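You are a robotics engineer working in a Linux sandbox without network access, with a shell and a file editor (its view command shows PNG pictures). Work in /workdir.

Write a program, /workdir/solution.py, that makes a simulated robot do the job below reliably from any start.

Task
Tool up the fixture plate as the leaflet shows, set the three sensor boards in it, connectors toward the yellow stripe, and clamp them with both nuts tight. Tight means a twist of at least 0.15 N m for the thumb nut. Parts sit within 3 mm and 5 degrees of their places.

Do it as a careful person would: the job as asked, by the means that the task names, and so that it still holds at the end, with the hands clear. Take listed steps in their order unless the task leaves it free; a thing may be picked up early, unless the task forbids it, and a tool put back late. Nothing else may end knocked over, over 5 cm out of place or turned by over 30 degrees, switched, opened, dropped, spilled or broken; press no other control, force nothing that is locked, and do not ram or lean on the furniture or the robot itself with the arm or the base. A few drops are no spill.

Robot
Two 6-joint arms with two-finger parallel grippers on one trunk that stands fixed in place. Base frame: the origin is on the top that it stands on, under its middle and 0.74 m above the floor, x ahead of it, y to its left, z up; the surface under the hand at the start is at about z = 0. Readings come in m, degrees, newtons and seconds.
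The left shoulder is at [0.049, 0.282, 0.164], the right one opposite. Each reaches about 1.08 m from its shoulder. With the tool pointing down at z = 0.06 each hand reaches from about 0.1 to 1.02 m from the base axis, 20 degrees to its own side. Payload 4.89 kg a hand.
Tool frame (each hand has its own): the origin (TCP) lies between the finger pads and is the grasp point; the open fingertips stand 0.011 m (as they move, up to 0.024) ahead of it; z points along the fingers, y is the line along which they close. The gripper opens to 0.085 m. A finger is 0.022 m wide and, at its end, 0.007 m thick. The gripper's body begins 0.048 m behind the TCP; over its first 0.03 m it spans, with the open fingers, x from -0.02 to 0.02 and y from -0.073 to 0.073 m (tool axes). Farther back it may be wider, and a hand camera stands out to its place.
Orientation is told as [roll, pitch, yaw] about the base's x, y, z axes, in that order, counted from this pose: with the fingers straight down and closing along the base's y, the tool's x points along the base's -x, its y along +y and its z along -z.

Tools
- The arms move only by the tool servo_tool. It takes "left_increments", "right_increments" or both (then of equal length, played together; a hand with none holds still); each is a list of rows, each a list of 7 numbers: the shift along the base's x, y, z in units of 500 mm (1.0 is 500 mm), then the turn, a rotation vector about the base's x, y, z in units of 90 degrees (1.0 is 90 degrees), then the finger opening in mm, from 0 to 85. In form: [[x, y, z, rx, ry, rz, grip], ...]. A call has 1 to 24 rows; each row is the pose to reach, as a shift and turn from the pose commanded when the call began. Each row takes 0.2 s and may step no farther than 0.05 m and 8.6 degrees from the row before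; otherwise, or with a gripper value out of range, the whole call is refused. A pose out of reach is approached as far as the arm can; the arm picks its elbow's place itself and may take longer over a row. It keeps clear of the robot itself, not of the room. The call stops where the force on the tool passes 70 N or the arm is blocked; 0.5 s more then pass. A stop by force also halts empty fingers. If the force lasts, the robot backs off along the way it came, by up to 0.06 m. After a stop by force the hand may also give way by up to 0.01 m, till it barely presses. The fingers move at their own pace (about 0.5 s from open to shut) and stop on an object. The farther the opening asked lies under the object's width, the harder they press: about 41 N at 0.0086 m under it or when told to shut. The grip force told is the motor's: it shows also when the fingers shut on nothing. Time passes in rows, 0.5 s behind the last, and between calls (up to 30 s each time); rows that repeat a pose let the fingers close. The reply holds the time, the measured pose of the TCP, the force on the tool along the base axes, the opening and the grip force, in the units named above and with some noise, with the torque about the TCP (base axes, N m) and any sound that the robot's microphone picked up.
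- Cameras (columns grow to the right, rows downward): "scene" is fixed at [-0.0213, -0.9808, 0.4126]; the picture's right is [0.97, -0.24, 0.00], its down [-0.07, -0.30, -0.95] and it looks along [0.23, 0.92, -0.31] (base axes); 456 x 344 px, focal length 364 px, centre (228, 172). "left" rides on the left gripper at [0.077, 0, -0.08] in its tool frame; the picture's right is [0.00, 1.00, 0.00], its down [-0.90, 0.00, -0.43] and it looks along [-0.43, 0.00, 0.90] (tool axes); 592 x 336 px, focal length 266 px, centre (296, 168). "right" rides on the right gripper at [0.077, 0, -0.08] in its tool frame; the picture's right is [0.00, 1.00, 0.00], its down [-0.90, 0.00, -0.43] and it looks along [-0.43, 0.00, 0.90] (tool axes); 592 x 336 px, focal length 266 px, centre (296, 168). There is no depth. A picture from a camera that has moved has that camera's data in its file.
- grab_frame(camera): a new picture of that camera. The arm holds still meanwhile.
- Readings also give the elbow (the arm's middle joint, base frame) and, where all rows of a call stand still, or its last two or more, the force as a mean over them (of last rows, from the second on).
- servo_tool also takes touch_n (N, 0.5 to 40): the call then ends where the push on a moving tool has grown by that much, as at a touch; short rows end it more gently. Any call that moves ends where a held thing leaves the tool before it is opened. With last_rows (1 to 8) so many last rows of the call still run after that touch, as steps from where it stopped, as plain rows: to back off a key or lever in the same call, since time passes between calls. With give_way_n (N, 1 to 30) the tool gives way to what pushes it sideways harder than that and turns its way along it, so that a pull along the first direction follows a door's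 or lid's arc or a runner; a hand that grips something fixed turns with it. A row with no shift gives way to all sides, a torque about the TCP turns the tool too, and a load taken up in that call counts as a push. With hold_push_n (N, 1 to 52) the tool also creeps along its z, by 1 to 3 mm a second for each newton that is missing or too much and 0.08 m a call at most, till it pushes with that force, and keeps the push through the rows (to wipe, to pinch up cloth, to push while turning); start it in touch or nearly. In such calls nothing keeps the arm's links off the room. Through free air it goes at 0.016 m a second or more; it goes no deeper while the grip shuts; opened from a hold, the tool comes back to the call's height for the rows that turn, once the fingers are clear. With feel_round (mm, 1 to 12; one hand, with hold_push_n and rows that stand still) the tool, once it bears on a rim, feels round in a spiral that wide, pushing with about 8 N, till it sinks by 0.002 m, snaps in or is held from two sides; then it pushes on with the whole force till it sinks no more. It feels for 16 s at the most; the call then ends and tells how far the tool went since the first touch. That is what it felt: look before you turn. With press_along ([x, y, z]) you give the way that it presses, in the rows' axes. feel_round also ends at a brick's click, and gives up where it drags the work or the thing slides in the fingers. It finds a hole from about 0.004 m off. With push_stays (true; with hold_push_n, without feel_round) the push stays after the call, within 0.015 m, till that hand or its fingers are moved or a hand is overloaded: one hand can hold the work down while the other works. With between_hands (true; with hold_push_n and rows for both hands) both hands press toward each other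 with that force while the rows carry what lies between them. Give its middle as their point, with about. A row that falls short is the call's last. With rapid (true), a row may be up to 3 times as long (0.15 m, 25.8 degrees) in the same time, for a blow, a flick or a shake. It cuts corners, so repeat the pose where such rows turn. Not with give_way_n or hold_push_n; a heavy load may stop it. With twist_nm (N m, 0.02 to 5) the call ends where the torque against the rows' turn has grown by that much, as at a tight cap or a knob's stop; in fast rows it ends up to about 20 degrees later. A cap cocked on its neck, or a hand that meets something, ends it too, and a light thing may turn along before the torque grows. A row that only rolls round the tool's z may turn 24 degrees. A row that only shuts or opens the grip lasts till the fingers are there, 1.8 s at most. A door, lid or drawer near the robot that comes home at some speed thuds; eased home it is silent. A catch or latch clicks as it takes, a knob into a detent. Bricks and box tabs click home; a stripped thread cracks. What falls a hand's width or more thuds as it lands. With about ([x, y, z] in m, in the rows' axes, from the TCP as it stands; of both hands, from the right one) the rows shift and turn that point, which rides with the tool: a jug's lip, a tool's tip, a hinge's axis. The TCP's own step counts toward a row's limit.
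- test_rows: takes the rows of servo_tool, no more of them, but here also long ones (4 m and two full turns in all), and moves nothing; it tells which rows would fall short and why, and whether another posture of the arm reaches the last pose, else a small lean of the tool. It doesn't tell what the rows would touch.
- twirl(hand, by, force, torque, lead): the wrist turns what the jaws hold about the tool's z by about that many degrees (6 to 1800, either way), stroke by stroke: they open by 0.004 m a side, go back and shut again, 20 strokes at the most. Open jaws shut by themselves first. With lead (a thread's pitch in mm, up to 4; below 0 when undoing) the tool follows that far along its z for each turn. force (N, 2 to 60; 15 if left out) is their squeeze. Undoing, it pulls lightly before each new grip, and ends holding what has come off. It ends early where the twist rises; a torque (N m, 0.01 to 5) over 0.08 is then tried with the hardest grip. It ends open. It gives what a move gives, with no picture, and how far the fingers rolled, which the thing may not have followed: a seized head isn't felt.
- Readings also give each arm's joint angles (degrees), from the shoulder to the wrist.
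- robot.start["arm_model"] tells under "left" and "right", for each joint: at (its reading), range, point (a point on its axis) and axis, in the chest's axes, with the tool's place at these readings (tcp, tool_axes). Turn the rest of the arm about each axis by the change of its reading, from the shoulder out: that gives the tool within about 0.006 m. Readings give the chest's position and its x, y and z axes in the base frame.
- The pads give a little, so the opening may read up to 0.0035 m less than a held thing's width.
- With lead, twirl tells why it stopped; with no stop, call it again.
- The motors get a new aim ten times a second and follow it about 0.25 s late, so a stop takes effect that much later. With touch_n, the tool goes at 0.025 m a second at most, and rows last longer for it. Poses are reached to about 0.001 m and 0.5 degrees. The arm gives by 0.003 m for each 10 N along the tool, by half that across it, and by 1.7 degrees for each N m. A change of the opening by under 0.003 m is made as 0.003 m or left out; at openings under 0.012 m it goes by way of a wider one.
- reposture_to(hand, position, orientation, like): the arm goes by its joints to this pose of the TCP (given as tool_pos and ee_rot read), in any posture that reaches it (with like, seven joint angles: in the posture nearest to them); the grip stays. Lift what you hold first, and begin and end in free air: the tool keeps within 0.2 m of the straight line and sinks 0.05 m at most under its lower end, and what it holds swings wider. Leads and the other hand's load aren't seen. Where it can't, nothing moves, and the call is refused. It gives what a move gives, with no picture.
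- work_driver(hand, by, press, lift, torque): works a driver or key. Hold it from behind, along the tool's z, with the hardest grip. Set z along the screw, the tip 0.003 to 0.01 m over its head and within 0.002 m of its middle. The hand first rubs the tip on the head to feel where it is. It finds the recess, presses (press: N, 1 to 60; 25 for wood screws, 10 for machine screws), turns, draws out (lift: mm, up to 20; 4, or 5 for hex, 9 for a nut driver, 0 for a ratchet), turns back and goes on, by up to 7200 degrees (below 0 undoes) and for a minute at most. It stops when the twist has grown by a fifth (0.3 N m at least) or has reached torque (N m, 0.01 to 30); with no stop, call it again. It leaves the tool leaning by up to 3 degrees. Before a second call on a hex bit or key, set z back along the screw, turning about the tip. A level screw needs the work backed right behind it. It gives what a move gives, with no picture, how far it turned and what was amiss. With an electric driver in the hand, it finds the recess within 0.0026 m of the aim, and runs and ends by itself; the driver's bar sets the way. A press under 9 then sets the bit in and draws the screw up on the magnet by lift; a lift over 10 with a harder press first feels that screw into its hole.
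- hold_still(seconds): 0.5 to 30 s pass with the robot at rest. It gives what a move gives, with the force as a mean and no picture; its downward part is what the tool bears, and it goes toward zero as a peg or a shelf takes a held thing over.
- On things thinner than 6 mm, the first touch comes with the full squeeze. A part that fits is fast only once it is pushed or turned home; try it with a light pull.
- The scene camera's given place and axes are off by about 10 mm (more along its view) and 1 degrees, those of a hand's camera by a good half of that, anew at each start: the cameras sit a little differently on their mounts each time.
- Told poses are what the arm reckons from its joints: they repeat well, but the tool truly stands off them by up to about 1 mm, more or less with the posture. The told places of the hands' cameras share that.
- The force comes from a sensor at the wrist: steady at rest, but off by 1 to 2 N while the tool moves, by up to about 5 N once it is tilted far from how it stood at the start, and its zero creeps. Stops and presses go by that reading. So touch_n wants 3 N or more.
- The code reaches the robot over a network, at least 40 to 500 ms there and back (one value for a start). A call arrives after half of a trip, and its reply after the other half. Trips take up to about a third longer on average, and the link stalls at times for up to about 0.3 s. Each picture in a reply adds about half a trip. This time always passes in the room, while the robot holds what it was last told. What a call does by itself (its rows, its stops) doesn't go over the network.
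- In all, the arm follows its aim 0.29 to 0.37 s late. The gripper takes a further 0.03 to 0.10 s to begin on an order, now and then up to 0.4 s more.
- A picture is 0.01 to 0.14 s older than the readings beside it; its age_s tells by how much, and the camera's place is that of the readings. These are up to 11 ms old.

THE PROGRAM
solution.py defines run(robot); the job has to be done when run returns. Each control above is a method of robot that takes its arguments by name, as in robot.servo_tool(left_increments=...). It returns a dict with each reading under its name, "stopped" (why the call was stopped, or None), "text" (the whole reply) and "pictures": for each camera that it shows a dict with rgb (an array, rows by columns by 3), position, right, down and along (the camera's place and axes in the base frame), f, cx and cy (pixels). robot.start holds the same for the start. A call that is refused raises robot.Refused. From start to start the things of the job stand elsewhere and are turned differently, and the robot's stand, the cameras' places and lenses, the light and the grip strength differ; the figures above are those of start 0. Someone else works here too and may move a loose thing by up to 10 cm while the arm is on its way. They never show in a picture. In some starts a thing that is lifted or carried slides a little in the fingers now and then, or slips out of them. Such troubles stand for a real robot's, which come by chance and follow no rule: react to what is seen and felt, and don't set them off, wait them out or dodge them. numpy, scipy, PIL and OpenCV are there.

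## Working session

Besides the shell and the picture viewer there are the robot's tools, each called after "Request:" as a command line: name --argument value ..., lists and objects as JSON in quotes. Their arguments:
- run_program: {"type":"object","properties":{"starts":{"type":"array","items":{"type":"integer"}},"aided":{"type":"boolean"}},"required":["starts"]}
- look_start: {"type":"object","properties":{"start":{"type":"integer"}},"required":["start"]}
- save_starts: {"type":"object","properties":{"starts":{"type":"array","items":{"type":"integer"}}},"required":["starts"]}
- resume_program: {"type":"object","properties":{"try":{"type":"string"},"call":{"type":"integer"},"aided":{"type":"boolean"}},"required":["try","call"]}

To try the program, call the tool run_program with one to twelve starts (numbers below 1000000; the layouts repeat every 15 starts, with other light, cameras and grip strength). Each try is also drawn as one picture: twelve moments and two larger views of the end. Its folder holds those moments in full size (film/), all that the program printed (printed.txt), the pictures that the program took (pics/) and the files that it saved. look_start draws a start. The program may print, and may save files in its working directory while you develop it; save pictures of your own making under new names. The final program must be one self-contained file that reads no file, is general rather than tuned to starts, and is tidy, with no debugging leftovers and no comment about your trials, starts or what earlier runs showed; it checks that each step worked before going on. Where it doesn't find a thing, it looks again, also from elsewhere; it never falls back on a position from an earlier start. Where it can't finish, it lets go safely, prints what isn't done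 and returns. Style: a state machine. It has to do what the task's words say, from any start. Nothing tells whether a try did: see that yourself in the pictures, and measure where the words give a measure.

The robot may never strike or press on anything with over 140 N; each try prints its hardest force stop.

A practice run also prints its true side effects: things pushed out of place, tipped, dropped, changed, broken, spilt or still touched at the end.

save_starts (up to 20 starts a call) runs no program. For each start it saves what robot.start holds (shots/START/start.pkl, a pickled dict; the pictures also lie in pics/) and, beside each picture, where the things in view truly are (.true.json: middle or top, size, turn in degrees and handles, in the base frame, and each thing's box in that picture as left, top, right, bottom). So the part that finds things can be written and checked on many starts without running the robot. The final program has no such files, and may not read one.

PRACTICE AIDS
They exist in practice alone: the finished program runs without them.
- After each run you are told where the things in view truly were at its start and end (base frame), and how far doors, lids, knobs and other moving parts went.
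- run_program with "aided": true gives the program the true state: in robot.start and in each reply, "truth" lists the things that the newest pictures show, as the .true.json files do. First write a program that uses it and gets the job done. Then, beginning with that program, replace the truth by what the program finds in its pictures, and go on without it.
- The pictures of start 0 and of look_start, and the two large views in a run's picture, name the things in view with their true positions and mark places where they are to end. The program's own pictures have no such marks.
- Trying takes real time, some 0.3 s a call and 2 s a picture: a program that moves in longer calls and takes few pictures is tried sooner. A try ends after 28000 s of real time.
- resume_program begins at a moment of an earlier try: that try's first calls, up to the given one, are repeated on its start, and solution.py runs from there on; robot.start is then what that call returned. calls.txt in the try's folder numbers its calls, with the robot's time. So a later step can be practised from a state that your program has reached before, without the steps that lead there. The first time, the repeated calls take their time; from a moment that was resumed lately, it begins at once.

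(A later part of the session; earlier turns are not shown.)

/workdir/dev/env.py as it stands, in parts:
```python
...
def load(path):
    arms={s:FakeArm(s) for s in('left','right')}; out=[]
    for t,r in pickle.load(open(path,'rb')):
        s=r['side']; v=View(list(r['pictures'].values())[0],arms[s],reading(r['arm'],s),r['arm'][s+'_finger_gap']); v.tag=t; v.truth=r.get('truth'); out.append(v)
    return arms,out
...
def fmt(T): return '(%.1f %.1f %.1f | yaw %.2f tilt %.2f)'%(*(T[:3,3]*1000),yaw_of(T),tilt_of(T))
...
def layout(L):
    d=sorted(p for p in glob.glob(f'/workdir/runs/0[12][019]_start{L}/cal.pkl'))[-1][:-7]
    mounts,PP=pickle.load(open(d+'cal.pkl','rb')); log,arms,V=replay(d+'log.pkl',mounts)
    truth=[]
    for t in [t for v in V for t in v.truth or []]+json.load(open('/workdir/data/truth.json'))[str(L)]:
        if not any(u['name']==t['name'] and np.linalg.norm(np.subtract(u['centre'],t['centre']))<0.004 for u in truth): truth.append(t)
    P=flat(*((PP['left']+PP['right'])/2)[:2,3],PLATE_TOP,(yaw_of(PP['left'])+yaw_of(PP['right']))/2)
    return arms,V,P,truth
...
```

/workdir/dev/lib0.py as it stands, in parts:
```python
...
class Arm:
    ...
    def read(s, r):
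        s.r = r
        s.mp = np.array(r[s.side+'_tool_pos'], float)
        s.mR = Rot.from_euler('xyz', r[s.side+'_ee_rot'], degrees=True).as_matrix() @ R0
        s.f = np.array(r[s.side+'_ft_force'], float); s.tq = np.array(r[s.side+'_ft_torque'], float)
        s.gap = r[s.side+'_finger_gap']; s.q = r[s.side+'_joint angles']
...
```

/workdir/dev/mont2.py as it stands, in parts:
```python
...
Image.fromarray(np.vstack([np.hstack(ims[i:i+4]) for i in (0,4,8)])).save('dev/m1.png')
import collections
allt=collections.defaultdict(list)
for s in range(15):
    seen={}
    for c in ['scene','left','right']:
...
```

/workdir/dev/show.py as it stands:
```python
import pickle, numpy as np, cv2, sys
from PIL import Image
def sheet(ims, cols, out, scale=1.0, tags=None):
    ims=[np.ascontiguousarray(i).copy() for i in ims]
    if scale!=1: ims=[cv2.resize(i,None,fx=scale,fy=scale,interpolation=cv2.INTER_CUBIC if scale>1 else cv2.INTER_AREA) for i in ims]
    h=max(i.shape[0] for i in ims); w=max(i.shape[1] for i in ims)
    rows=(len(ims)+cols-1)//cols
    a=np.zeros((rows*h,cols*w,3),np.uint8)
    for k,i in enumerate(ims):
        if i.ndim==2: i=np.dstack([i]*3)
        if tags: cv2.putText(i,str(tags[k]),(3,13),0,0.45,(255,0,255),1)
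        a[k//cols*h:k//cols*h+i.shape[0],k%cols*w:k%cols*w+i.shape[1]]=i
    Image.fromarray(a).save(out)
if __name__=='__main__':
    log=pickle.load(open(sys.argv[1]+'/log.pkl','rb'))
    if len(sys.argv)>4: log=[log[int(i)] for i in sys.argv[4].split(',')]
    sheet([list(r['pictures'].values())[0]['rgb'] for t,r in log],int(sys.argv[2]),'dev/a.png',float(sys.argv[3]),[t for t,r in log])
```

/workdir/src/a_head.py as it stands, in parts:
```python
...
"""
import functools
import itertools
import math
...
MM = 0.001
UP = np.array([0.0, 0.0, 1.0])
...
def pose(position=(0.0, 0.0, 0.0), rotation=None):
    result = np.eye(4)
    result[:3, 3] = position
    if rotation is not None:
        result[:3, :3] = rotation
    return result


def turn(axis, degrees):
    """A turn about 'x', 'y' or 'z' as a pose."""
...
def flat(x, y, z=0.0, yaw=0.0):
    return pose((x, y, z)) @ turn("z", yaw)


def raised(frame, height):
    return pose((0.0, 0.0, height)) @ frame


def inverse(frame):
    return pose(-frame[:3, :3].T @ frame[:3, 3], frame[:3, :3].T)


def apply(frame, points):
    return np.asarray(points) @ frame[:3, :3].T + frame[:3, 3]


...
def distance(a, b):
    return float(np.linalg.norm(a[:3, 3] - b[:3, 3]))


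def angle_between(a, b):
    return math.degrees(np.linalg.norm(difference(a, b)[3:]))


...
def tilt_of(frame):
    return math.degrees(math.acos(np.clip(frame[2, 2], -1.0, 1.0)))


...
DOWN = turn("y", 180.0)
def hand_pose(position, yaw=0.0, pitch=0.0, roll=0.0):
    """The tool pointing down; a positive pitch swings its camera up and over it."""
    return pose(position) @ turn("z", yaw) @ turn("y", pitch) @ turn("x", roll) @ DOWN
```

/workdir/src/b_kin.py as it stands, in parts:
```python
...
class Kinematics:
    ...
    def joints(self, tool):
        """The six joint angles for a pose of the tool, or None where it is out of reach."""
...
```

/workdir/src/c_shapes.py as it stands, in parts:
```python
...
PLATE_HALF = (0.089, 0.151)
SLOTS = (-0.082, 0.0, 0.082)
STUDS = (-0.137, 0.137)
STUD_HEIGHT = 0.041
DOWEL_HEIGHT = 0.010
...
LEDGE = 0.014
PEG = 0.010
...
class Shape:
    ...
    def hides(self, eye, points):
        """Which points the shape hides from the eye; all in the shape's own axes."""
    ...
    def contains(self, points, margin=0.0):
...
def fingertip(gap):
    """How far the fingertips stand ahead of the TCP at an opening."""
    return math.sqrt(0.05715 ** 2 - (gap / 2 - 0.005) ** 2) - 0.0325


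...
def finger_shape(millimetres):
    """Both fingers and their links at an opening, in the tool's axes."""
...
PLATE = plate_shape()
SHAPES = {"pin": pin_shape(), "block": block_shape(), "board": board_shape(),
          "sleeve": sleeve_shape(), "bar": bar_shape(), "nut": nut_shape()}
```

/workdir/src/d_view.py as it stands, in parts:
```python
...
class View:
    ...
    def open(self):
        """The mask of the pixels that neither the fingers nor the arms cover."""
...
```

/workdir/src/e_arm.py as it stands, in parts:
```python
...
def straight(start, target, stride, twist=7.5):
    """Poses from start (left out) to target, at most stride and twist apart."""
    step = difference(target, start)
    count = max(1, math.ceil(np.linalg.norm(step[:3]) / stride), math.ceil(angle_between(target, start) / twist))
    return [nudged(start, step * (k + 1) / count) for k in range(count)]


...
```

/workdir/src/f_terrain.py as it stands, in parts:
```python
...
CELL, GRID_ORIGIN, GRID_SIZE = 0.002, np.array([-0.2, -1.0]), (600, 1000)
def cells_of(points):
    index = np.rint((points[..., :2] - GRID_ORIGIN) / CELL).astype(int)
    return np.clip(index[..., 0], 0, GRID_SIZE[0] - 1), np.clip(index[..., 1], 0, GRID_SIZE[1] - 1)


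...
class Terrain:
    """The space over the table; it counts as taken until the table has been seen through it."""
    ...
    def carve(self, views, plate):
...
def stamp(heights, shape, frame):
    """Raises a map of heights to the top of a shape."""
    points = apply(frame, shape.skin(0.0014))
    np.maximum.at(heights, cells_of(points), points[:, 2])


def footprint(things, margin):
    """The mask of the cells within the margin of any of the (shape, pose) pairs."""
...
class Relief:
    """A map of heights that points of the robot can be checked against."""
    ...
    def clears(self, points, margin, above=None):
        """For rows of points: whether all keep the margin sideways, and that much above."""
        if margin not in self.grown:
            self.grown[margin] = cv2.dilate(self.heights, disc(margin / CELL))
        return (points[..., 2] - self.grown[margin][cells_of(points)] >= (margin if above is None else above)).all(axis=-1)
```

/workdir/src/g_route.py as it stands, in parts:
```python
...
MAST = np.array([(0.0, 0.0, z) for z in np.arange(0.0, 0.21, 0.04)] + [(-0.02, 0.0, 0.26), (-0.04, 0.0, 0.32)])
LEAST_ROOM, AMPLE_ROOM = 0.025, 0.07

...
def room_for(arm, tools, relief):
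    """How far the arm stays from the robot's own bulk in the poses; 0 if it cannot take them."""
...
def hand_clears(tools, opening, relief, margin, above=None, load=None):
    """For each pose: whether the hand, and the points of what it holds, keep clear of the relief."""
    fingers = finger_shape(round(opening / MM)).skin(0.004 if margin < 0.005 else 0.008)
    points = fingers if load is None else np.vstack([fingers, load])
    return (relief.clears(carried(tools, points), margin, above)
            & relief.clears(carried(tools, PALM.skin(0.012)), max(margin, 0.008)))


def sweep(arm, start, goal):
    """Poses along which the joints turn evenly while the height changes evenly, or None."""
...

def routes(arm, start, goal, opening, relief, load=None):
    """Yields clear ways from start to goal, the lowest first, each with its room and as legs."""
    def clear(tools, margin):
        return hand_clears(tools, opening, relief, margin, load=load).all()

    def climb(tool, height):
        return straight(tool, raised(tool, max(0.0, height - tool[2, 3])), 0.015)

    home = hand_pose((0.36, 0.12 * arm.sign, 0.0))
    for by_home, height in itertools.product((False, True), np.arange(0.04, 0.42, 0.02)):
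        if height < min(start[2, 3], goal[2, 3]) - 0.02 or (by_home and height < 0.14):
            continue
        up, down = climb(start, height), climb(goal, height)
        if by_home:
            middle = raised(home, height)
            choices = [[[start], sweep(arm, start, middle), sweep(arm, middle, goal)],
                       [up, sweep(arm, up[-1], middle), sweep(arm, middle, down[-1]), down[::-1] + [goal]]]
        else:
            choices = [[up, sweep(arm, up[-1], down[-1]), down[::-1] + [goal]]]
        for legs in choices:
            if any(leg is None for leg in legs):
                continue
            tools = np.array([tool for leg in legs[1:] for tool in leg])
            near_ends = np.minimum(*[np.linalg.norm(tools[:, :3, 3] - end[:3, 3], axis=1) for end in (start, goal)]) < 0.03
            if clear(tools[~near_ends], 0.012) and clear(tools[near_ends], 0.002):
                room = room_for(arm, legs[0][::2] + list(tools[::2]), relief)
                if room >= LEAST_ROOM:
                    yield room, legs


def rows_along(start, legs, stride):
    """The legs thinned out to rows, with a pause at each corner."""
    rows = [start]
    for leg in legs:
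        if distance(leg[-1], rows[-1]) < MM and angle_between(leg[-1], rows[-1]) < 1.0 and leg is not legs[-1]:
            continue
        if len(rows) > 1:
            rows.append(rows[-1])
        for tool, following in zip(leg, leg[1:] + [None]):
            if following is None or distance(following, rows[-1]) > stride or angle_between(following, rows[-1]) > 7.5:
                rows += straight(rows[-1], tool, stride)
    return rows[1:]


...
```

```bash
cd /workdir; cat > src/i_world.py <<'E'


# --------------------------------------------------------------------------------------
# The parts, their seats and the ways to grip them
# --------------------------------------------------------------------------------------

class Seat:
    """A part's place in the plate's axes; the part begins to engage entry above it."""

    def __init__(self, kind, place, entry):
        self.kind, self.place, self.entry = kind, place, entry
        self.part, self.tight = None, False


def leaflet_steps():
    """The seats in the order of the leaflet."""
    return ([Seat("pin", flat(0, y, -PEG), PEG) for y in SLOTS]
            + [Seat("block", flat(side * 0.0475, y, 0, 90 + 90 * side), DOWEL_HEIGHT) for y in SLOTS for side in (-1, 1)]
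            + [Seat("board", flat(0, y, LEDGE), 0.007) for y in SLOTS]
            + [Seat("sleeve", flat(0, y), STUD_HEIGHT) for y in STUDS]
            + [Seat("bar", flat(0, 0, 0.016), STUD_HEIGHT - 0.019)]
            + [Seat("nut", flat(0, y, 0.031), 0.010) for y in STUDS])


class Part:
    def __init__(self, kind, frame):
        self.kind, self.shape, self.frame = kind, SHAPES[kind], frame
        self.seat, self.inspected = None, False

    @property
    def upward(self):
        """The part's own axis that points up the most."""
        axis = np.abs(self.frame[2, :3]).argmax()
        return tuple(int(v) for v in np.eye(3)[axis] * np.sign(self.frame[2, axis]))

    @property
    def up(self):
        return self.frame[:3, :3] @ self.upward

    @property
    def middle(self):
        corners = self.shape.skin(0.02)
        return apply(self.frame, (corners.min(axis=0) + corners.max(axis=0)) / 2)


UPRIGHT = (0, 0, 1)


@functools.lru_cache(maxsize=None)
def stance(kind, upward):
    """The pose of a part that lies over the origin with that axis of its own pointing up."""
    lean = {UPRIGHT: np.eye(4), (0, 0, -1): turn("y", 180), (1, 0, 0): turn("y", -90), (-1, 0, 0): turn("y", 90),
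            (0, 1, 0): turn("x", 90), (0, -1, 0): turn("x", -90)}[upward]
    points = apply(lean, SHAPES[kind].skin(0.002))
    low, high = points.min(axis=0), points.max(axis=0)
    return pose((-(low[0] + high[0]) / 2, -(low[1] + high[1]) / 2, -low[2])) @ lean


def twins(kind, frame):
    """The poses in which a part looks as it does in this one."""
    step = 15 if kind in ROUND and abs(frame[2, 2]) > 0.7 else 180 if kind == "bar" else 360
    return [frame @ turn("z", yaw) for yaw in range(0, 360, step)]


Grip = collections.namedtuple("Grip", "tool width cost")

# Where the fingertips go on an upright part, the hand's yaws, the width and a cost.
SEATING_HOLDS = {
    "pin": [((0, 0, 0.0115), (0,), 0.014, 0)],
    "block": [((0, 0, 0.003), (0, 180), 0.060, 0)] + [((0, y, 0.003), (90, 270), 0.026, 5 + abs(y) / MM) for y in (0, -0.012, 0.012)],
    "board": [((0.019, 0, 0.004), (0, 180), 0.032, 0)],
    "sleeve": [((0, 0, 0.004), (0,), 0.018, 0)],
    "bar": [((0, 0.034, 0.004), (90, 270), 0.022, 0)],
    "nut": [((0, 0, 0.009), (0,), 0.0252, 0)]}

# The middle between two faces that can be pinched, the yaw of a hand that does so, the width and a cost.
FACES = {
    "pin": [((0, 0, 0.017), 0, 0.014, 0)],
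    "block": [((0, 0, 0.0105), 0, 0.060, 0)] + [((0, y, 0.007), 90, 0.026, abs(y) / MM) for y in (0, -0.018, 0.018)],
    "board": [((0.025, 0, 0.007), 0, 0.032, 0), ((0.025, 0, 0.007), 90, 0.011, 10), ((-0.022, -0.011, 0.006), 0, 0.008, 40),
              ((-0.022, -0.011, 0.006), 90, 0.008, 40)],
    "sleeve": [((0, 0, 0.0095), 0, 0.018, 0)],
    "bar": [((0, y, 0.009), 90, 0.022, abs(y) / MM) for y in (0, -0.03, 0.03, -0.06, 0.06)],
    "nut": [((0, 0, 0.014), 0, 0.0252, 0)]}


def seating_grips(kind):
    """The grips from straight above with which a part can be put into its seat."""
    return [Grip(hand_pose(np.add(tips, (0, 0, fingertip(width))), yaw), width, cost)
            for tips, yaws, width, cost in SEATING_HOLDS[kind] for yaw in yaws]


@functools.lru_cache(maxsize=None)
def moving_grips(kind, before, after):
    """The grips with which a part can be taken from one stance and set down in another."""
    shape, grips = SHAPES[kind], []
    pad = np.array([(x, 0.0, -z) for x in np.arange(-0.010, 0.011, 0.002) for z in np.arange(0.001, 0.03, 0.002)])
    for middle, yaw, width, cost in FACES[kind]:
        fingers, tip = finger_shape(round(width / MM) + 6).skin(0.008), fingertip(width)
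        for flip, pitch, aside in itertools.product((0, 180), range(-180, 180, 15), (0.0, -0.005, 0.005, -0.010, 0.010)):
            centred = hand_pose(middle, yaw + flip, pitch)
            leans = [tilt_of(stance(kind, upward) @ centred @ DOWN) for upward in (before, after)]
            if max(leans) > 61:
                continue
            for bite in np.arange(0.008, -0.009, -0.002):
                tool = centred @ pose((aside, 0.0, bite - tip))
                points = apply(tool, fingers) + tool[:3, 2] * (tip - fingertip(width + 0.006))
                if (all(apply(stance(kind, upward), points)[:, 2].min() > 0.002 for upward in (before, after))
                        and not shape.contains(points, 0.0015).any()):
                    touching = [shape.contains(apply(tool, pad + (0, side * (width / 2 - 0.0012), tip))) for side in (-1, 1)]
                    on_axis = np.abs(apply(tool, pad + (0, 0, tip)) - middle).max(axis=1).min() < 0.003
                    area = min(map(np.sum, touching))
                    if area >= 6 and on_axis:
                        grips.append(Grip(tool, width, cost + 0.6 * max(leans) + 200 / area + abs(aside) / MM))
                    break
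    return grips


class World:
    """What is known of the table: the plate, the parts, the seats and all that stands about."""

    def __init__(self, plate):
        self.plate, self.terrain = plate, Terrain()
        self.parts, self.seats = [], leaflet_steps()
        self.explained = np.zeros(GRID_SIZE, bool)
        self.scenery = None

    def learn(self, views=()):
        """Brings the scenery up to date; it leaves out every place where a part has been found."""
        self.terrain.carve(views, self.plate)
        propped = [part for part in self.parts if part.kind == "board" and part.frame[2, 3] > 0.008]
        self.explained |= footprint(self.things(), 0.005) | footprint([(part.shape, part.frame) for part in propped], 0.016)
        self.scenery = self.terrain.heights(self.explained)
        stamp(self.scenery, PLATE, self.plate)

    def things(self, *without):
        return [(PLATE, self.plate)] + [(part.shape, part.frame) for part in self.parts if part not in without]

    def relief(self, *without, lowest=0.0):
        heights = np.maximum(self.scenery, np.float32(lowest))
        for shape, frame in self.things(*without)[1:]:
            stamp(heights, shape, frame)
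        return Relief(heights)

    def loose(self, kind=None):
        return [part for part in self.parts if part.seat is None and kind in (None, part.kind)]

    def open_seats(self, kind=None):
        return [seat for seat in self.seats if seat.part is None and kind in (None, seat.kind)]
E
cat > src/j_plan.py <<'E'


# --------------------------------------------------------------------------------------
# Choosing a hand, a grip and a goal
# --------------------------------------------------------------------------------------

HOVER = 0.05
# The play of each open finger, the room that it keeps to other things, and a cost.
CLEARANCES = ((0.005, 0.006, 0), (0.004, 0.004, 15), (0.003, 0.002, 40))

Pick = collections.namedtuple("Pick", "arm part frame grip opening way_out cost")
Goal = collections.namedtuple("Goal", "frame seat opening cost")


def clearances(tools, width, relief):
    """For each pose of the hand: the widest opening that is clear, or 0, and its cost."""
    tools = np.asarray(tools)
    openings, costs, left = np.zeros(len(tools)), np.zeros(len(tools)), np.arange(len(tools))
    for play, margin, cost in reversed(CLEARANCES):
        if len(left):
            left = left[hand_clears(tools[left], width + 2 * play, relief, margin, 0.001)]
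            openings[left], costs[left] = width + 2 * play, cost
    return openings, costs


def tightness(arm, tools, relief):
    """A cost that grows as the arm comes near the robot's own bulk, or None if it comes too near."""
    room = room_for(arm, tools, relief)
    return None if room < LEAST_ROOM else 1.5 * max(0.0, AMPLE_ROOM - room) / MM


def cheapest_first(options, surcharge):
    """Yields options by their cost, with a surcharge that is worked out only as far as needed."""
    queue = [(option.cost, number, False, option) for number, option in enumerate(options)]
    heapq.heapify(queue)
    while queue:
        cost, number, final, option = heapq.heappop(queue)
        if final:
            yield option._replace(cost=cost)
        elif (more := surcharge(option)) is not None:
            heapq.heappush(queue, (cost + more, number, True, option))


class Planner:
    """Plans the moving of one part. Poses that the robot has turned down are not planned again."""

    def __init__(self, world, part, refused, without=()):
        self.world, self.part, self.refused = world, part, refused
        self.relief = world.relief(part, *without)

    def allowed(self, arm, tool):
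        return not any(arm is other and distance(tool, bad) < 0.012 and angle_between(tool, bad) < 10 for other, bad in self.refused)

    def ways_out(self):
        """Level shifts that free the part from under the plate's rim; none is needed mostly."""
        part, plate = self.part, self.world.plate
        points = apply(inverse(plate) @ part.frame, part.shape.skin(0.004))

        def free(shift, margin):
            return (np.abs((points + shift)[:, :2]) > np.add(PLATE_HALF, margin)).any(axis=1).all()

        if points[:, 2].min() > -0.02 or free(np.zeros(3), 0.0015):
            return [np.zeros(3)]
        ways = []
        for yaw in range(0, 360, 30):
            shifts = (turn("z", yaw)[:3, 0] * length for length in np.arange(0.003, 0.06, 0.003))
            ways += [plate[:3, :3] @ shift for shift in itertools.islice((s for s in shifts if free(s, 0.004)), 1)]
        loose = Relief(np.where(footprint([(PLATE, plate)], 0.003), np.float32(0), self.relief.heights))
        inner = apply(part.frame, part.shape.skin(0.004))
        return sorted(ways, key=lambda way: np.linalg.norm(way) + 0.1 * (not loose.clears(inner + way + 0.002 * UP, 0.002, 0.0)))

    def picks(self, arms, grips):
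        """Yields the ways to pick the part up, the best first."""
        part, ways, options = self.part, self.ways_out(), []
        skin = apply(inverse(self.world.plate) @ part.frame, part.shape.skin(0.02))
        for width in {grip.width for grip in grips}:
            pairs = [(frame, grip) for frame in twins(part.kind, part.frame) for grip in grips if grip.width == width]
            openings, costs = clearances([frame @ grip.tool for frame, grip in pairs], width, self.relief)
            options += [Pick(arm, part, frame, grip, opening, None, cost + grip.cost + 12 * rank)
                        for (frame, grip), opening, cost in zip(pairs, openings, costs) if opening
                        for rank, arm in enumerate(arms)]

        def way_out(pick):
            tool = pick.frame @ pick.grip.tool
            return next((way for way in ways if hand_clears([pose(way) @ tool, pose(0.02 * part.up) @ tool], pick.grip.width,
                                                            self.relief, 0.002, 0.001).all()), None)

        def surcharge(pick):
            arm, tool = pick.arm, pick.frame @ pick.grip.tool
            hover = pose(HOVER * part.up) @ tool
            tight = tightness(arm, [tool, hover], self.relief) if self.allowed(arm, tool) else None
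            if tight is None or way_out(pick) is None:
                return None
            hidden = PLATE.hides(apply(inverse(self.world.plate), (hover @ arm.mount)[:3, 3]), skin).mean()
            return tight + 80 * hidden + 0.04 * abs(arm.kinematics.joints(tool)[5] - arm.angles[5])

        return (pick._replace(way_out=way_out(pick)) for pick in cheapest_first(options, surcharge))

    def _goals(self, arm, grip, places, start):
        """The feasible ones of (pose, seat, cost) triples as goals, the best first."""
        openings, costs = clearances([frame @ grip.tool for frame, _, _ in places], grip.width, self.relief) if places else ((), ())
        options = [Goal(frame, seat, opening, cost + more) for (frame, seat, cost), opening, more in zip(places, openings, costs) if opening]
        wrist = arm.kinematics.joints(start)

        def surcharge(goal):
            tool = goal.frame @ grip.tool
            tools = [tool, raised(tool, HOVER)]
            if goal.seat is not None and goal.seat.kind == "nut":
                tools += [tool @ turn("z", roll) for roll in range(-130, 131, 20)]
                if any(q is None or abs(q[5]) > 35 for q in [arm.kinematics.joints(tool)]):
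                    return None
            tight = tightness(arm, tools, self.relief) if self.allowed(arm, tool) else None
            if tight is None or (goal.seat is not None and tight > 45):
                return None
            return tight + (0.0 if wrist is None else 0.04 * abs(arm.kinematics.joints(tool)[5] - wrist[5]))

        return cheapest_first(options, surcharge)

    def seats(self, arm, grip, start):
        """Yields the open seats that the arm can fill with that grip, the best first."""
        kind = self.part.kind
        return self._goals(arm, grip, [(frame, seat, 2.0 * rank) for rank, seat in enumerate(self.world.open_seats(kind))
                                       for frame in twins(kind, self.world.plate @ seat.place)], start)

    @functools.lru_cache(maxsize=8)
    def bare_places(self, upward):
        """Poses on the bare table, with room all round and in reach of both hands, and their costs."""
        lying = stance(self.part.kind, upward)
        outline = apply(lying, self.part.shape.skin(0.008))[:, :2]
        room = cv2.distanceTransform((self.relief.heights == 0).astype(np.uint8), cv2.DIST_L2, 3) * CELL
        tall = cv2.distanceTransform((self.relief.heights < 0.07).astype(np.uint8), cv2.DIST_L2, 3) * CELL
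        spots = np.array(list(itertools.product(np.arange(0.10, 0.56, 0.01), np.arange(-0.45, 0.451, 0.01))))
        from_bases = np.hypot(spots[:, 0] - 0.06, 0.42 - np.abs(spots[:, 1]))
        far = np.hypot(spots[:, 0] - 0.06, 0.42 + np.abs(spots[:, 1]))
        costs = (np.maximum(0.0, 0.33 - from_bases) + np.maximum(0.0, far - 0.80) + np.maximum(0.0, 0.12 - tall[cells_of(spots)])
                 + 0.02 * np.linalg.norm(spots - self.part.middle[:2], axis=1)) / MM
        costs[np.linalg.norm(spots - self.part.middle[:2], axis=1) < 0.03] += 100
        places = []
        for yaw in range(0, 360, 15):
            least = room[cells_of(spots[:, None] + outline @ turn("z", yaw)[:2, :2].T)].min(axis=1)
            total = np.where(least > 0.012, costs + 2 * np.maximum(0.0, 0.04 - least) / MM, np.inf)
            for _ in range(4):
                best = total.argmin()
                if np.isfinite(total[best]):
                    places.append((flat(*spots[best], 0.0, yaw) @ lying, None, total[best]))
                    total[np.linalg.norm(spots - spots[best], axis=1) < 0.12] = np.inf
        return places

    def places_aside(self, arm, grip, start, upward):
        """Yields the places on the table where the arm can set the part down, the best first."""
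        return self._goals(arm, grip, self.bare_places(upward), start)

    def _first(self, picks, goals_for):
        """The cheapest pair among the first picks that have a goal, or None."""
        pairs, barren = [], set()
        for pick in picks:
            if (pick.arm, id(pick.grip)) not in barren:
                goal = next(goals_for(pick.arm, pick.grip, pick.frame @ pick.grip.tool), None)
                if goal is None:
                    barren.add((pick.arm, id(pick.grip)))
                else:
                    pairs.append((pick.cost + goal.cost, pick, goal))
            if len(pairs) >= 6 or len(barren) > 40 or (pairs and pick.cost > min(pair[0] for pair in pairs)):
                break
        return min(pairs, key=lambda pair: pair[0], default=None)

    def to_seat(self, arms):
        """A plan (cost, pick, goal) that takes the part straight to a seat, or None."""
        if self.part.upward != UPRIGHT:
            return None
        return self._first(self.picks(arms, seating_grips(self.part.kind)), self.seats)

    def aside(self, arms):
        """A plan that sets the part down where it is easy to take, upright or a step nearer to that."""
        kind, before = self.part.kind, self.part.upward
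        for after in [(1, 0, 0), (-1, 0, 0)] if before == (0, 0, -1) else [UPRIGHT]:
            plan = self._first(self.picks(arms, moving_grips(kind, before, after)), functools.partial(self.places_aside, upward=after))
            if plan is not None:
                return plan
        return None
E
python3 - <<'E'
s=open('src/a_head.py').read()
s=s.replace("import functools\nimport itertools","import collections\nimport functools\nimport heapq\nimport itertools"); open('src/a_head.py','w').write(s)
s=open('src/g_route.py').read()
old=s[s.index("def routes("):s.index("def rows_along")]
new='''def routes(arm, start, goal, opening, relief, load=None):
    """Yields clear ways from start to goal, the lowest first, each with its room and as legs."""
    def climb(tool, height):
        return straight(tool, raised(tool, max(0.0, height - tool[2, 3])), 0.015)

    home = hand_pose((0.36, 0.12 * arm.sign, 0.0))
    for by_home, height in itertools.product((False, True), np.arange(0.04, 0.42, 0.01)):
        if height < min(start[2, 3], goal[2, 3]) - 0.01 or (by_home and height < 0.14):
            continue
        up, down, middle = climb(start, height), climb(goal, height), raised(home, height)
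        choices = [(up, down), ([start], [goal]), ([start], down), (up, [goal])] if by_home else [(up, down)]
        for up, down in choices:
            stops = [up[-1], middle, down[-1]] if by_home else [up[-1], down[-1]]
            if not hand_clears(stops, opening, relief, WAY_MARGIN, load=load).all():
                continue
            across = [sweep(arm, a, b) for a, b in zip(stops, stops[1:])]
            if all(leg is not None and hand_clears(leg, opening, relief, WAY_MARGIN, load=load).all() for leg in across):
                legs = [up, *across, down[::-1] + [goal]]
                room = room_for(arm, [tool for leg in legs for tool in leg[::2]], relief)
                if room >= LEAST_ROOM:
                    yield room, legs


'''
s=s.replace(old,new).replace("LEAST_ROOM, AMPLE_ROOM = 0.025, 0.07","LEAST_ROOM, AMPLE_ROOM, WAY_MARGIN = 0.025, 0.07, 0.012").replace("max(margin, 0.008)","max(margin, WAY_MARGIN)")
open('src/g_route.py','w').write(s)
E
cat > /tmp/p.py <<'E'
exec(open('/workdir/dev/env.py').read())
import os
WW=pickle.load(open('data/worlds.pkl','rb'))
def world_of(L):
    arms,V,P,truth=layout(L); w=World(P); w.parts=[Part(k,f) for k,f in WW[L][1]]; w.learn(V); return arms,w
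def desc(pick,goal):
    t=pick.frame@pick.grip.tool
    return '%s w%d o%d lean%d c%d+%d%s'%(pick.arm.side[0].upper(),pick.grip.width*1000,pick.opening*1000,tilt_of(t@DOWN),pick.cost,goal.cost,' out%d'%(np.linalg.norm(pick.way_out)*1000) if pick.way_out.any() else '')
for L in map(int,sys.argv[1:]):
    arms,w=world_of(L); A=[arms['left'],arms['right']]; t=time.time(); out=[]; n=0
    while w.open_seats() and n<30:
        n+=1; kind=w.open_seats()[0].kind
        plans=[p for p in (Planner(w,q,[]).to_seat(A) for q in w.loose(kind)) if p]
        if not plans: plans=[p for p in (Planner(w,q,[]).aside(A) for q in w.loose(kind)) if p]
        if not plans:
            out.append('FAIL %s %s'%(kind,[fmt(q.frame) for q in w.loose(kind)])); q=w.loose(kind)[0]; s=w.open_seats()[0]; q.frame=w.plate@s.place; q.seat=s; s.part=q; continue
        c,pick,goal=min(plans,key=lambda p:p[0]); q=pick.part
        if c>40 or goal.seat is None or pick.way_out.any(): out.append('%s(%.2f,%.2f) %s%s'%(kind,*q.frame[:2,3],desc(pick,goal),'' if goal.seat else ' ASIDE(%.2f,%.2f)'%tuple(goal.frame[:2,3])))
        q.frame=goal.frame; q.seat=goal.seat; A.sort(key=lambda a:a is not pick.arm)
        if goal.seat: goal.seat.part=q
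    print(L,'%.0fs'%(time.time()-t),'\n   '.join(out))
E
(python3 /tmp/p.py 0 1 2 3 4 5 6 7 > /tmp/p1.txt 2>&1 &  python3 /tmp/p.py 8 9 10 11 12 13 14 > /tmp/p2.txt 2>&1; wait); cat /tmp/p1.txt /tmp/p2.txt
```

```text
0 11s pin(0.06,-0.30) L w14 o24 lean30 c53+4 ASIDE(0.15,-0.10)
   block(0.11,0.29) R w26 o36 lean0 c92+6
   board(0.18,0.08) R w11 o20 lean0 c21+3 out6 ASIDE(0.14,0.10)
   board(0.48,0.05) R w11 o20 lean13 c28+2 ASIDE(0.45,0.18)
   board(0.29,0.45) L w32 o42 lean14 c46+3 ASIDE(0.39,0.30)
   nut(0.35,-0.38) R w25 o35 lean0 c50+0
   nut(0.41,-0.06) R w25 o35 lean0 c26+4 ASIDE(0.41,-0.27)
1 12s pin(0.58,-0.35) R w14 o24 lean15 c29+8 ASIDE(0.42,0.05)
   pin(0.23,-0.58) R w14 o24 lean29 c26+9 ASIDE(0.16,-0.10)
   block(0.38,0.39) L w26 o36 lean0 c38+2
   board(0.15,0.28) R w32 o42 lean1 c66+48
   sleeve(0.16,-0.61) R w18 o27 lean30 c25+10 ASIDE(0.16,-0.10)
   sleeve(0.20,-0.37) R w18 o27 lean45 c39+5 ASIDE(0.16,-0.10)
2 8s pin(0.15,-0.27) L w14 o24 lean0 c49+0
   pin(0.22,-0.33) R w14 o22 lean45 c69+5 ASIDE(0.16,-0.10)
   block(0.30,0.05) L w60 o68 lean0 c29+25
   board(0.33,0.35) L w32 o42 lean2 c67+45
   board(0.10,0.28) R w8 o18 lean16 c109+4 ASIDE(0.29,0.18)
   board(0.29,0.18) R w32 o42 lean0 c1+40
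   sleeve(0.15,-0.38) R w18 o27 lean45 c100+5 ASIDE(0.15,-0.10)
   nut(0.32,-0.41) R w25 o35 lean0 c62+0
3 16s pin(0.31,-0.45) R w14 o24 lean0 c63+0
   pin(0.27,-0.32) R w14 o24 lean30 c25+6 ASIDE(0.11,-0.09)
   block(0.01,0.10) L w60 o69 lean0 c39+2
   block(0.28,0.41) L w26 o36 lean30 c24+3 ASIDE(0.36,0.28)
   FAIL block ['(199.1 415.8 0.0 | yaw -21.20 tilt 0.01)']
   board(0.30,0.11) L w11 o20 lean0 c16+1 ASIDE(0.32,0.15)
   board(0.32,0.15) L w32 o42 lean0 c1+42
   board(0.14,0.24) R w11 o20 lean6 c40+3 ASIDE(0.33,0.23)
   board(0.33,0.23) R w32 o42 lean0 c1+43
   nut(0.23,-0.59) R w25 o35 lean29 c36+6 ASIDE(0.38,-0.31)
   nut(0.20,-0.31) R w25 o35 lean44 c50+3 ASIDE(0.37,-0.30)
4 8s pin(0.31,-0.54) R w14 o24 lean0 c45+0
   pin(0.26,-0.39) R w14 o24 lean29 c40+6 ASIDE(0.16,-0.10)
   block(0.10,-0.13) R w60 o69 lean0 c44+4
   block(0.20,0.22) R w26 o32 lean0 c46+9
   block(0.16,0.30) L w60 o69 lean45 c48+4 ASIDE(0.38,0.31)
   board(0.49,0.08) L w32 o42 lean0 c2+41
   board(0.18,0.14) R w32 o42 lean4 c15+42
   board(0.25,0.26) R w11 o20 lean36 c35+3 ASIDE(0.41,0.24)
   board(0.41,0.24) R w32 o42 lean0 c3+41
   sleeve(0.32,-0.42) R w18 o27 lean0 c65+22
   FAIL bar ['(252.7 -331.5 -0.1 | yaw 91.59 tilt 0.02)']
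5 11s board(0.29,0.35) L w8 o18 lean30 c102+2 ASIDE(0.39,0.30)
   board(0.39,0.30) L w32 o42 lean0 c5+44
   board(0.18,0.25) L w11 o20 lean30 c109+3 ASIDE(0.14,0.10)
   board(0.14,0.10) R w32 o42 lean0 c13+40
   sleeve(0.21,-0.63) R w18 o27 lean15 c16+11 ASIDE(0.16,-0.10)
   sleeve(0.17,-0.34) R w18 o27 lean45 c67+5 ASIDE(0.16,-0.10)
6 5s pin(0.29,-0.31) R w14 o24 lean0 c77+0
   board(0.22,0.24) R w32 o42 lean1 c44+16
   board(0.43,-0.11) R w11 o20 lean15 c36+4 out9 ASIDE(0.44,0.13)
   board(0.44,0.13) R w32 o42 lean0 c0+44
   sleeve(0.16,-0.46) R w18 o27 lean45 c71+7 ASIDE(0.16,-0.10)
   nut(0.34,-0.52) R w25 o35 lean0 c40+0
   nut(0.34,-0.43) R w25 o35 lean0 c43+0
7 8s pin(0.24,-0.50) R w14 o24 lean30 c37+8 ASIDE(0.16,-0.10)
   pin(0.16,-0.33) R w14 o24 lean45 c38+4 ASIDE(0.16,-0.10)
   board(0.17,0.04) R w32 o42 lean1 c1+43
   board(0.36,0.34) L w32 o42 lean0 c56+44
   board(0.24,0.26) L w32 o38 lean16 c68+43
   sleeve(0.36,-0.46) R w18 o27 lean0 c46+0
   sleeve(0.32,-0.33) R w18 o27 lean0 c48+0
8 13s pin(0.24,-0.60) R w14 o24 lean14 c30+10 ASIDE(0.16,-0.10)
   pin(0.28,-0.39) R w14 o24 lean30 c25+6 ASIDE(0.16,-0.10)
   block(0.50,-0.06) R w60 o69 lean15 c13+3 ASIDE(0.41,0.08)
   board(0.50,0.07) R w11 o20 lean1 c16+1 ASIDE(0.45,0.10)
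   board(0.45,0.10) R w32 o42 lean0 c1+44
   board(0.17,0.02) R w11 o20 lean1 c18+1 ASIDE(0.16,0.08)
   board(0.16,0.08) R w32 o42 lean0 c0+44
   sleeve(0.12,-0.22) L w18 o27 lean0 c12+31
   nut(0.34,-0.40) R w25 o35 lean0 c60+0
9 7s block(0.26,0.65) L w26 o36 lean0 c38+29
   board(0.18,0.25) R w8 o18 lean0 c77+6 out6 ASIDE(0.14,0.10)
   board(0.14,0.10) R w32 o42 lean0 c0+42
   board(0.31,0.41) L w8 o16 lean32 c133+7 ASIDE(0.14,0.10)
   board(0.14,0.10) R w32 o42 lean0 c12+43
   sleeve(0.16,-0.09) L w18 o27 lean0 c12+29
10 5s board(0.29,0.42) L w8 o18 lean32 c105+2 ASIDE(0.38,0.31)
   FAIL board ['(189.7 376.5 1.0 | yaw -98.08 tilt 0.39)']
   sleeve(0.36,-0.39) L w18 o27 lean0 c40+0
   nut(0.06,-0.28) L w25 o35 lean0 c42+0
11 7s pin(0.18,-0.27) L w14 o22 lean0 c86+0
   block(0.20,0.36) L w26 o36 lean45 c51+3 ASIDE(0.38,0.29)
   board(0.43,0.01) L w32 o42 lean2 c0+21 out12
   board(0.39,0.13) L w32 o42 lean0 c2+40
   board(0.46,0.34) L w32 o42 lean0 c1+44
   bar(0.30,-0.37) R w22 o32 lean0 c52+5
   nut(0.14,-0.58) R w25 o35 lean29 c29+9 ASIDE(0.15,-0.10)
12 12s pin(0.30,-0.57) R w14 o24 lean0 c54+0
   pin(0.31,-0.39) R w14 o24 lean0 c66+0
   block(0.01,0.20) R w26 o36 lean0 c39+15
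   board(0.13,-0.05) R w32 o42 lean0 c17+21 out14
   board(0.43,0.35) R w11 o20 lean0 c18+2 ASIDE(0.36,0.27)
   board(0.36,0.27) R w32 o42 lean0 c11+42
   board(0.30,0.38) L w32 o42 lean30 c48+2 ASIDE(0.36,0.28)
   board(0.36,0.28) R w32 o42 lean0 c17+46
   sleeve(0.29,-0.47) R w18 o27 lean29 c25+3 ASIDE(0.38,-0.31)
   bar(0.09,-0.29) L w22 o32 lean29 c124+13 ASIDE(0.40,0.17)
   nut(0.30,-0.30) R w25 o35 lean0 c66+4
13 5s block(0.43,-0.09) L w26 o36 lean0 c20+4 out6
   board(0.40,0.17) L w32 o42 lean1 c2+47
   board(0.28,0.21) R w32 o42 lean0 c14+47
   board(0.26,0.40) L w11 o20 lean45 c67+3 ASIDE(0.39,0.30)
   board(0.39,0.30) L w32 o42 lean0 c3+41
   nut(0.32,-0.39) R w25 o35 lean0 c63+0
14 8s pin(0.32,-0.39) R w14 o24 lean0 c74+0
   block(0.34,0.38) L w26 o36 lean0 c61+0
   board(0.32,0.31) L w32 o42 lean1 c41+17
   board(0.17,0.24) R w32 o42 lean1 c64+40
   sleeve(0.08,-0.54) R w18 o27 lean45 c53+9 ASIDE(0.15,-0.10)
   bar(0.34,-0.33) R w22 o30 lean14 c98+6 ASIDE(0.16,-0.10)
   nut(0.18,-0.39) R w25 o33 lean44 c74+6 ASIDE(0.16,-0.10)
```

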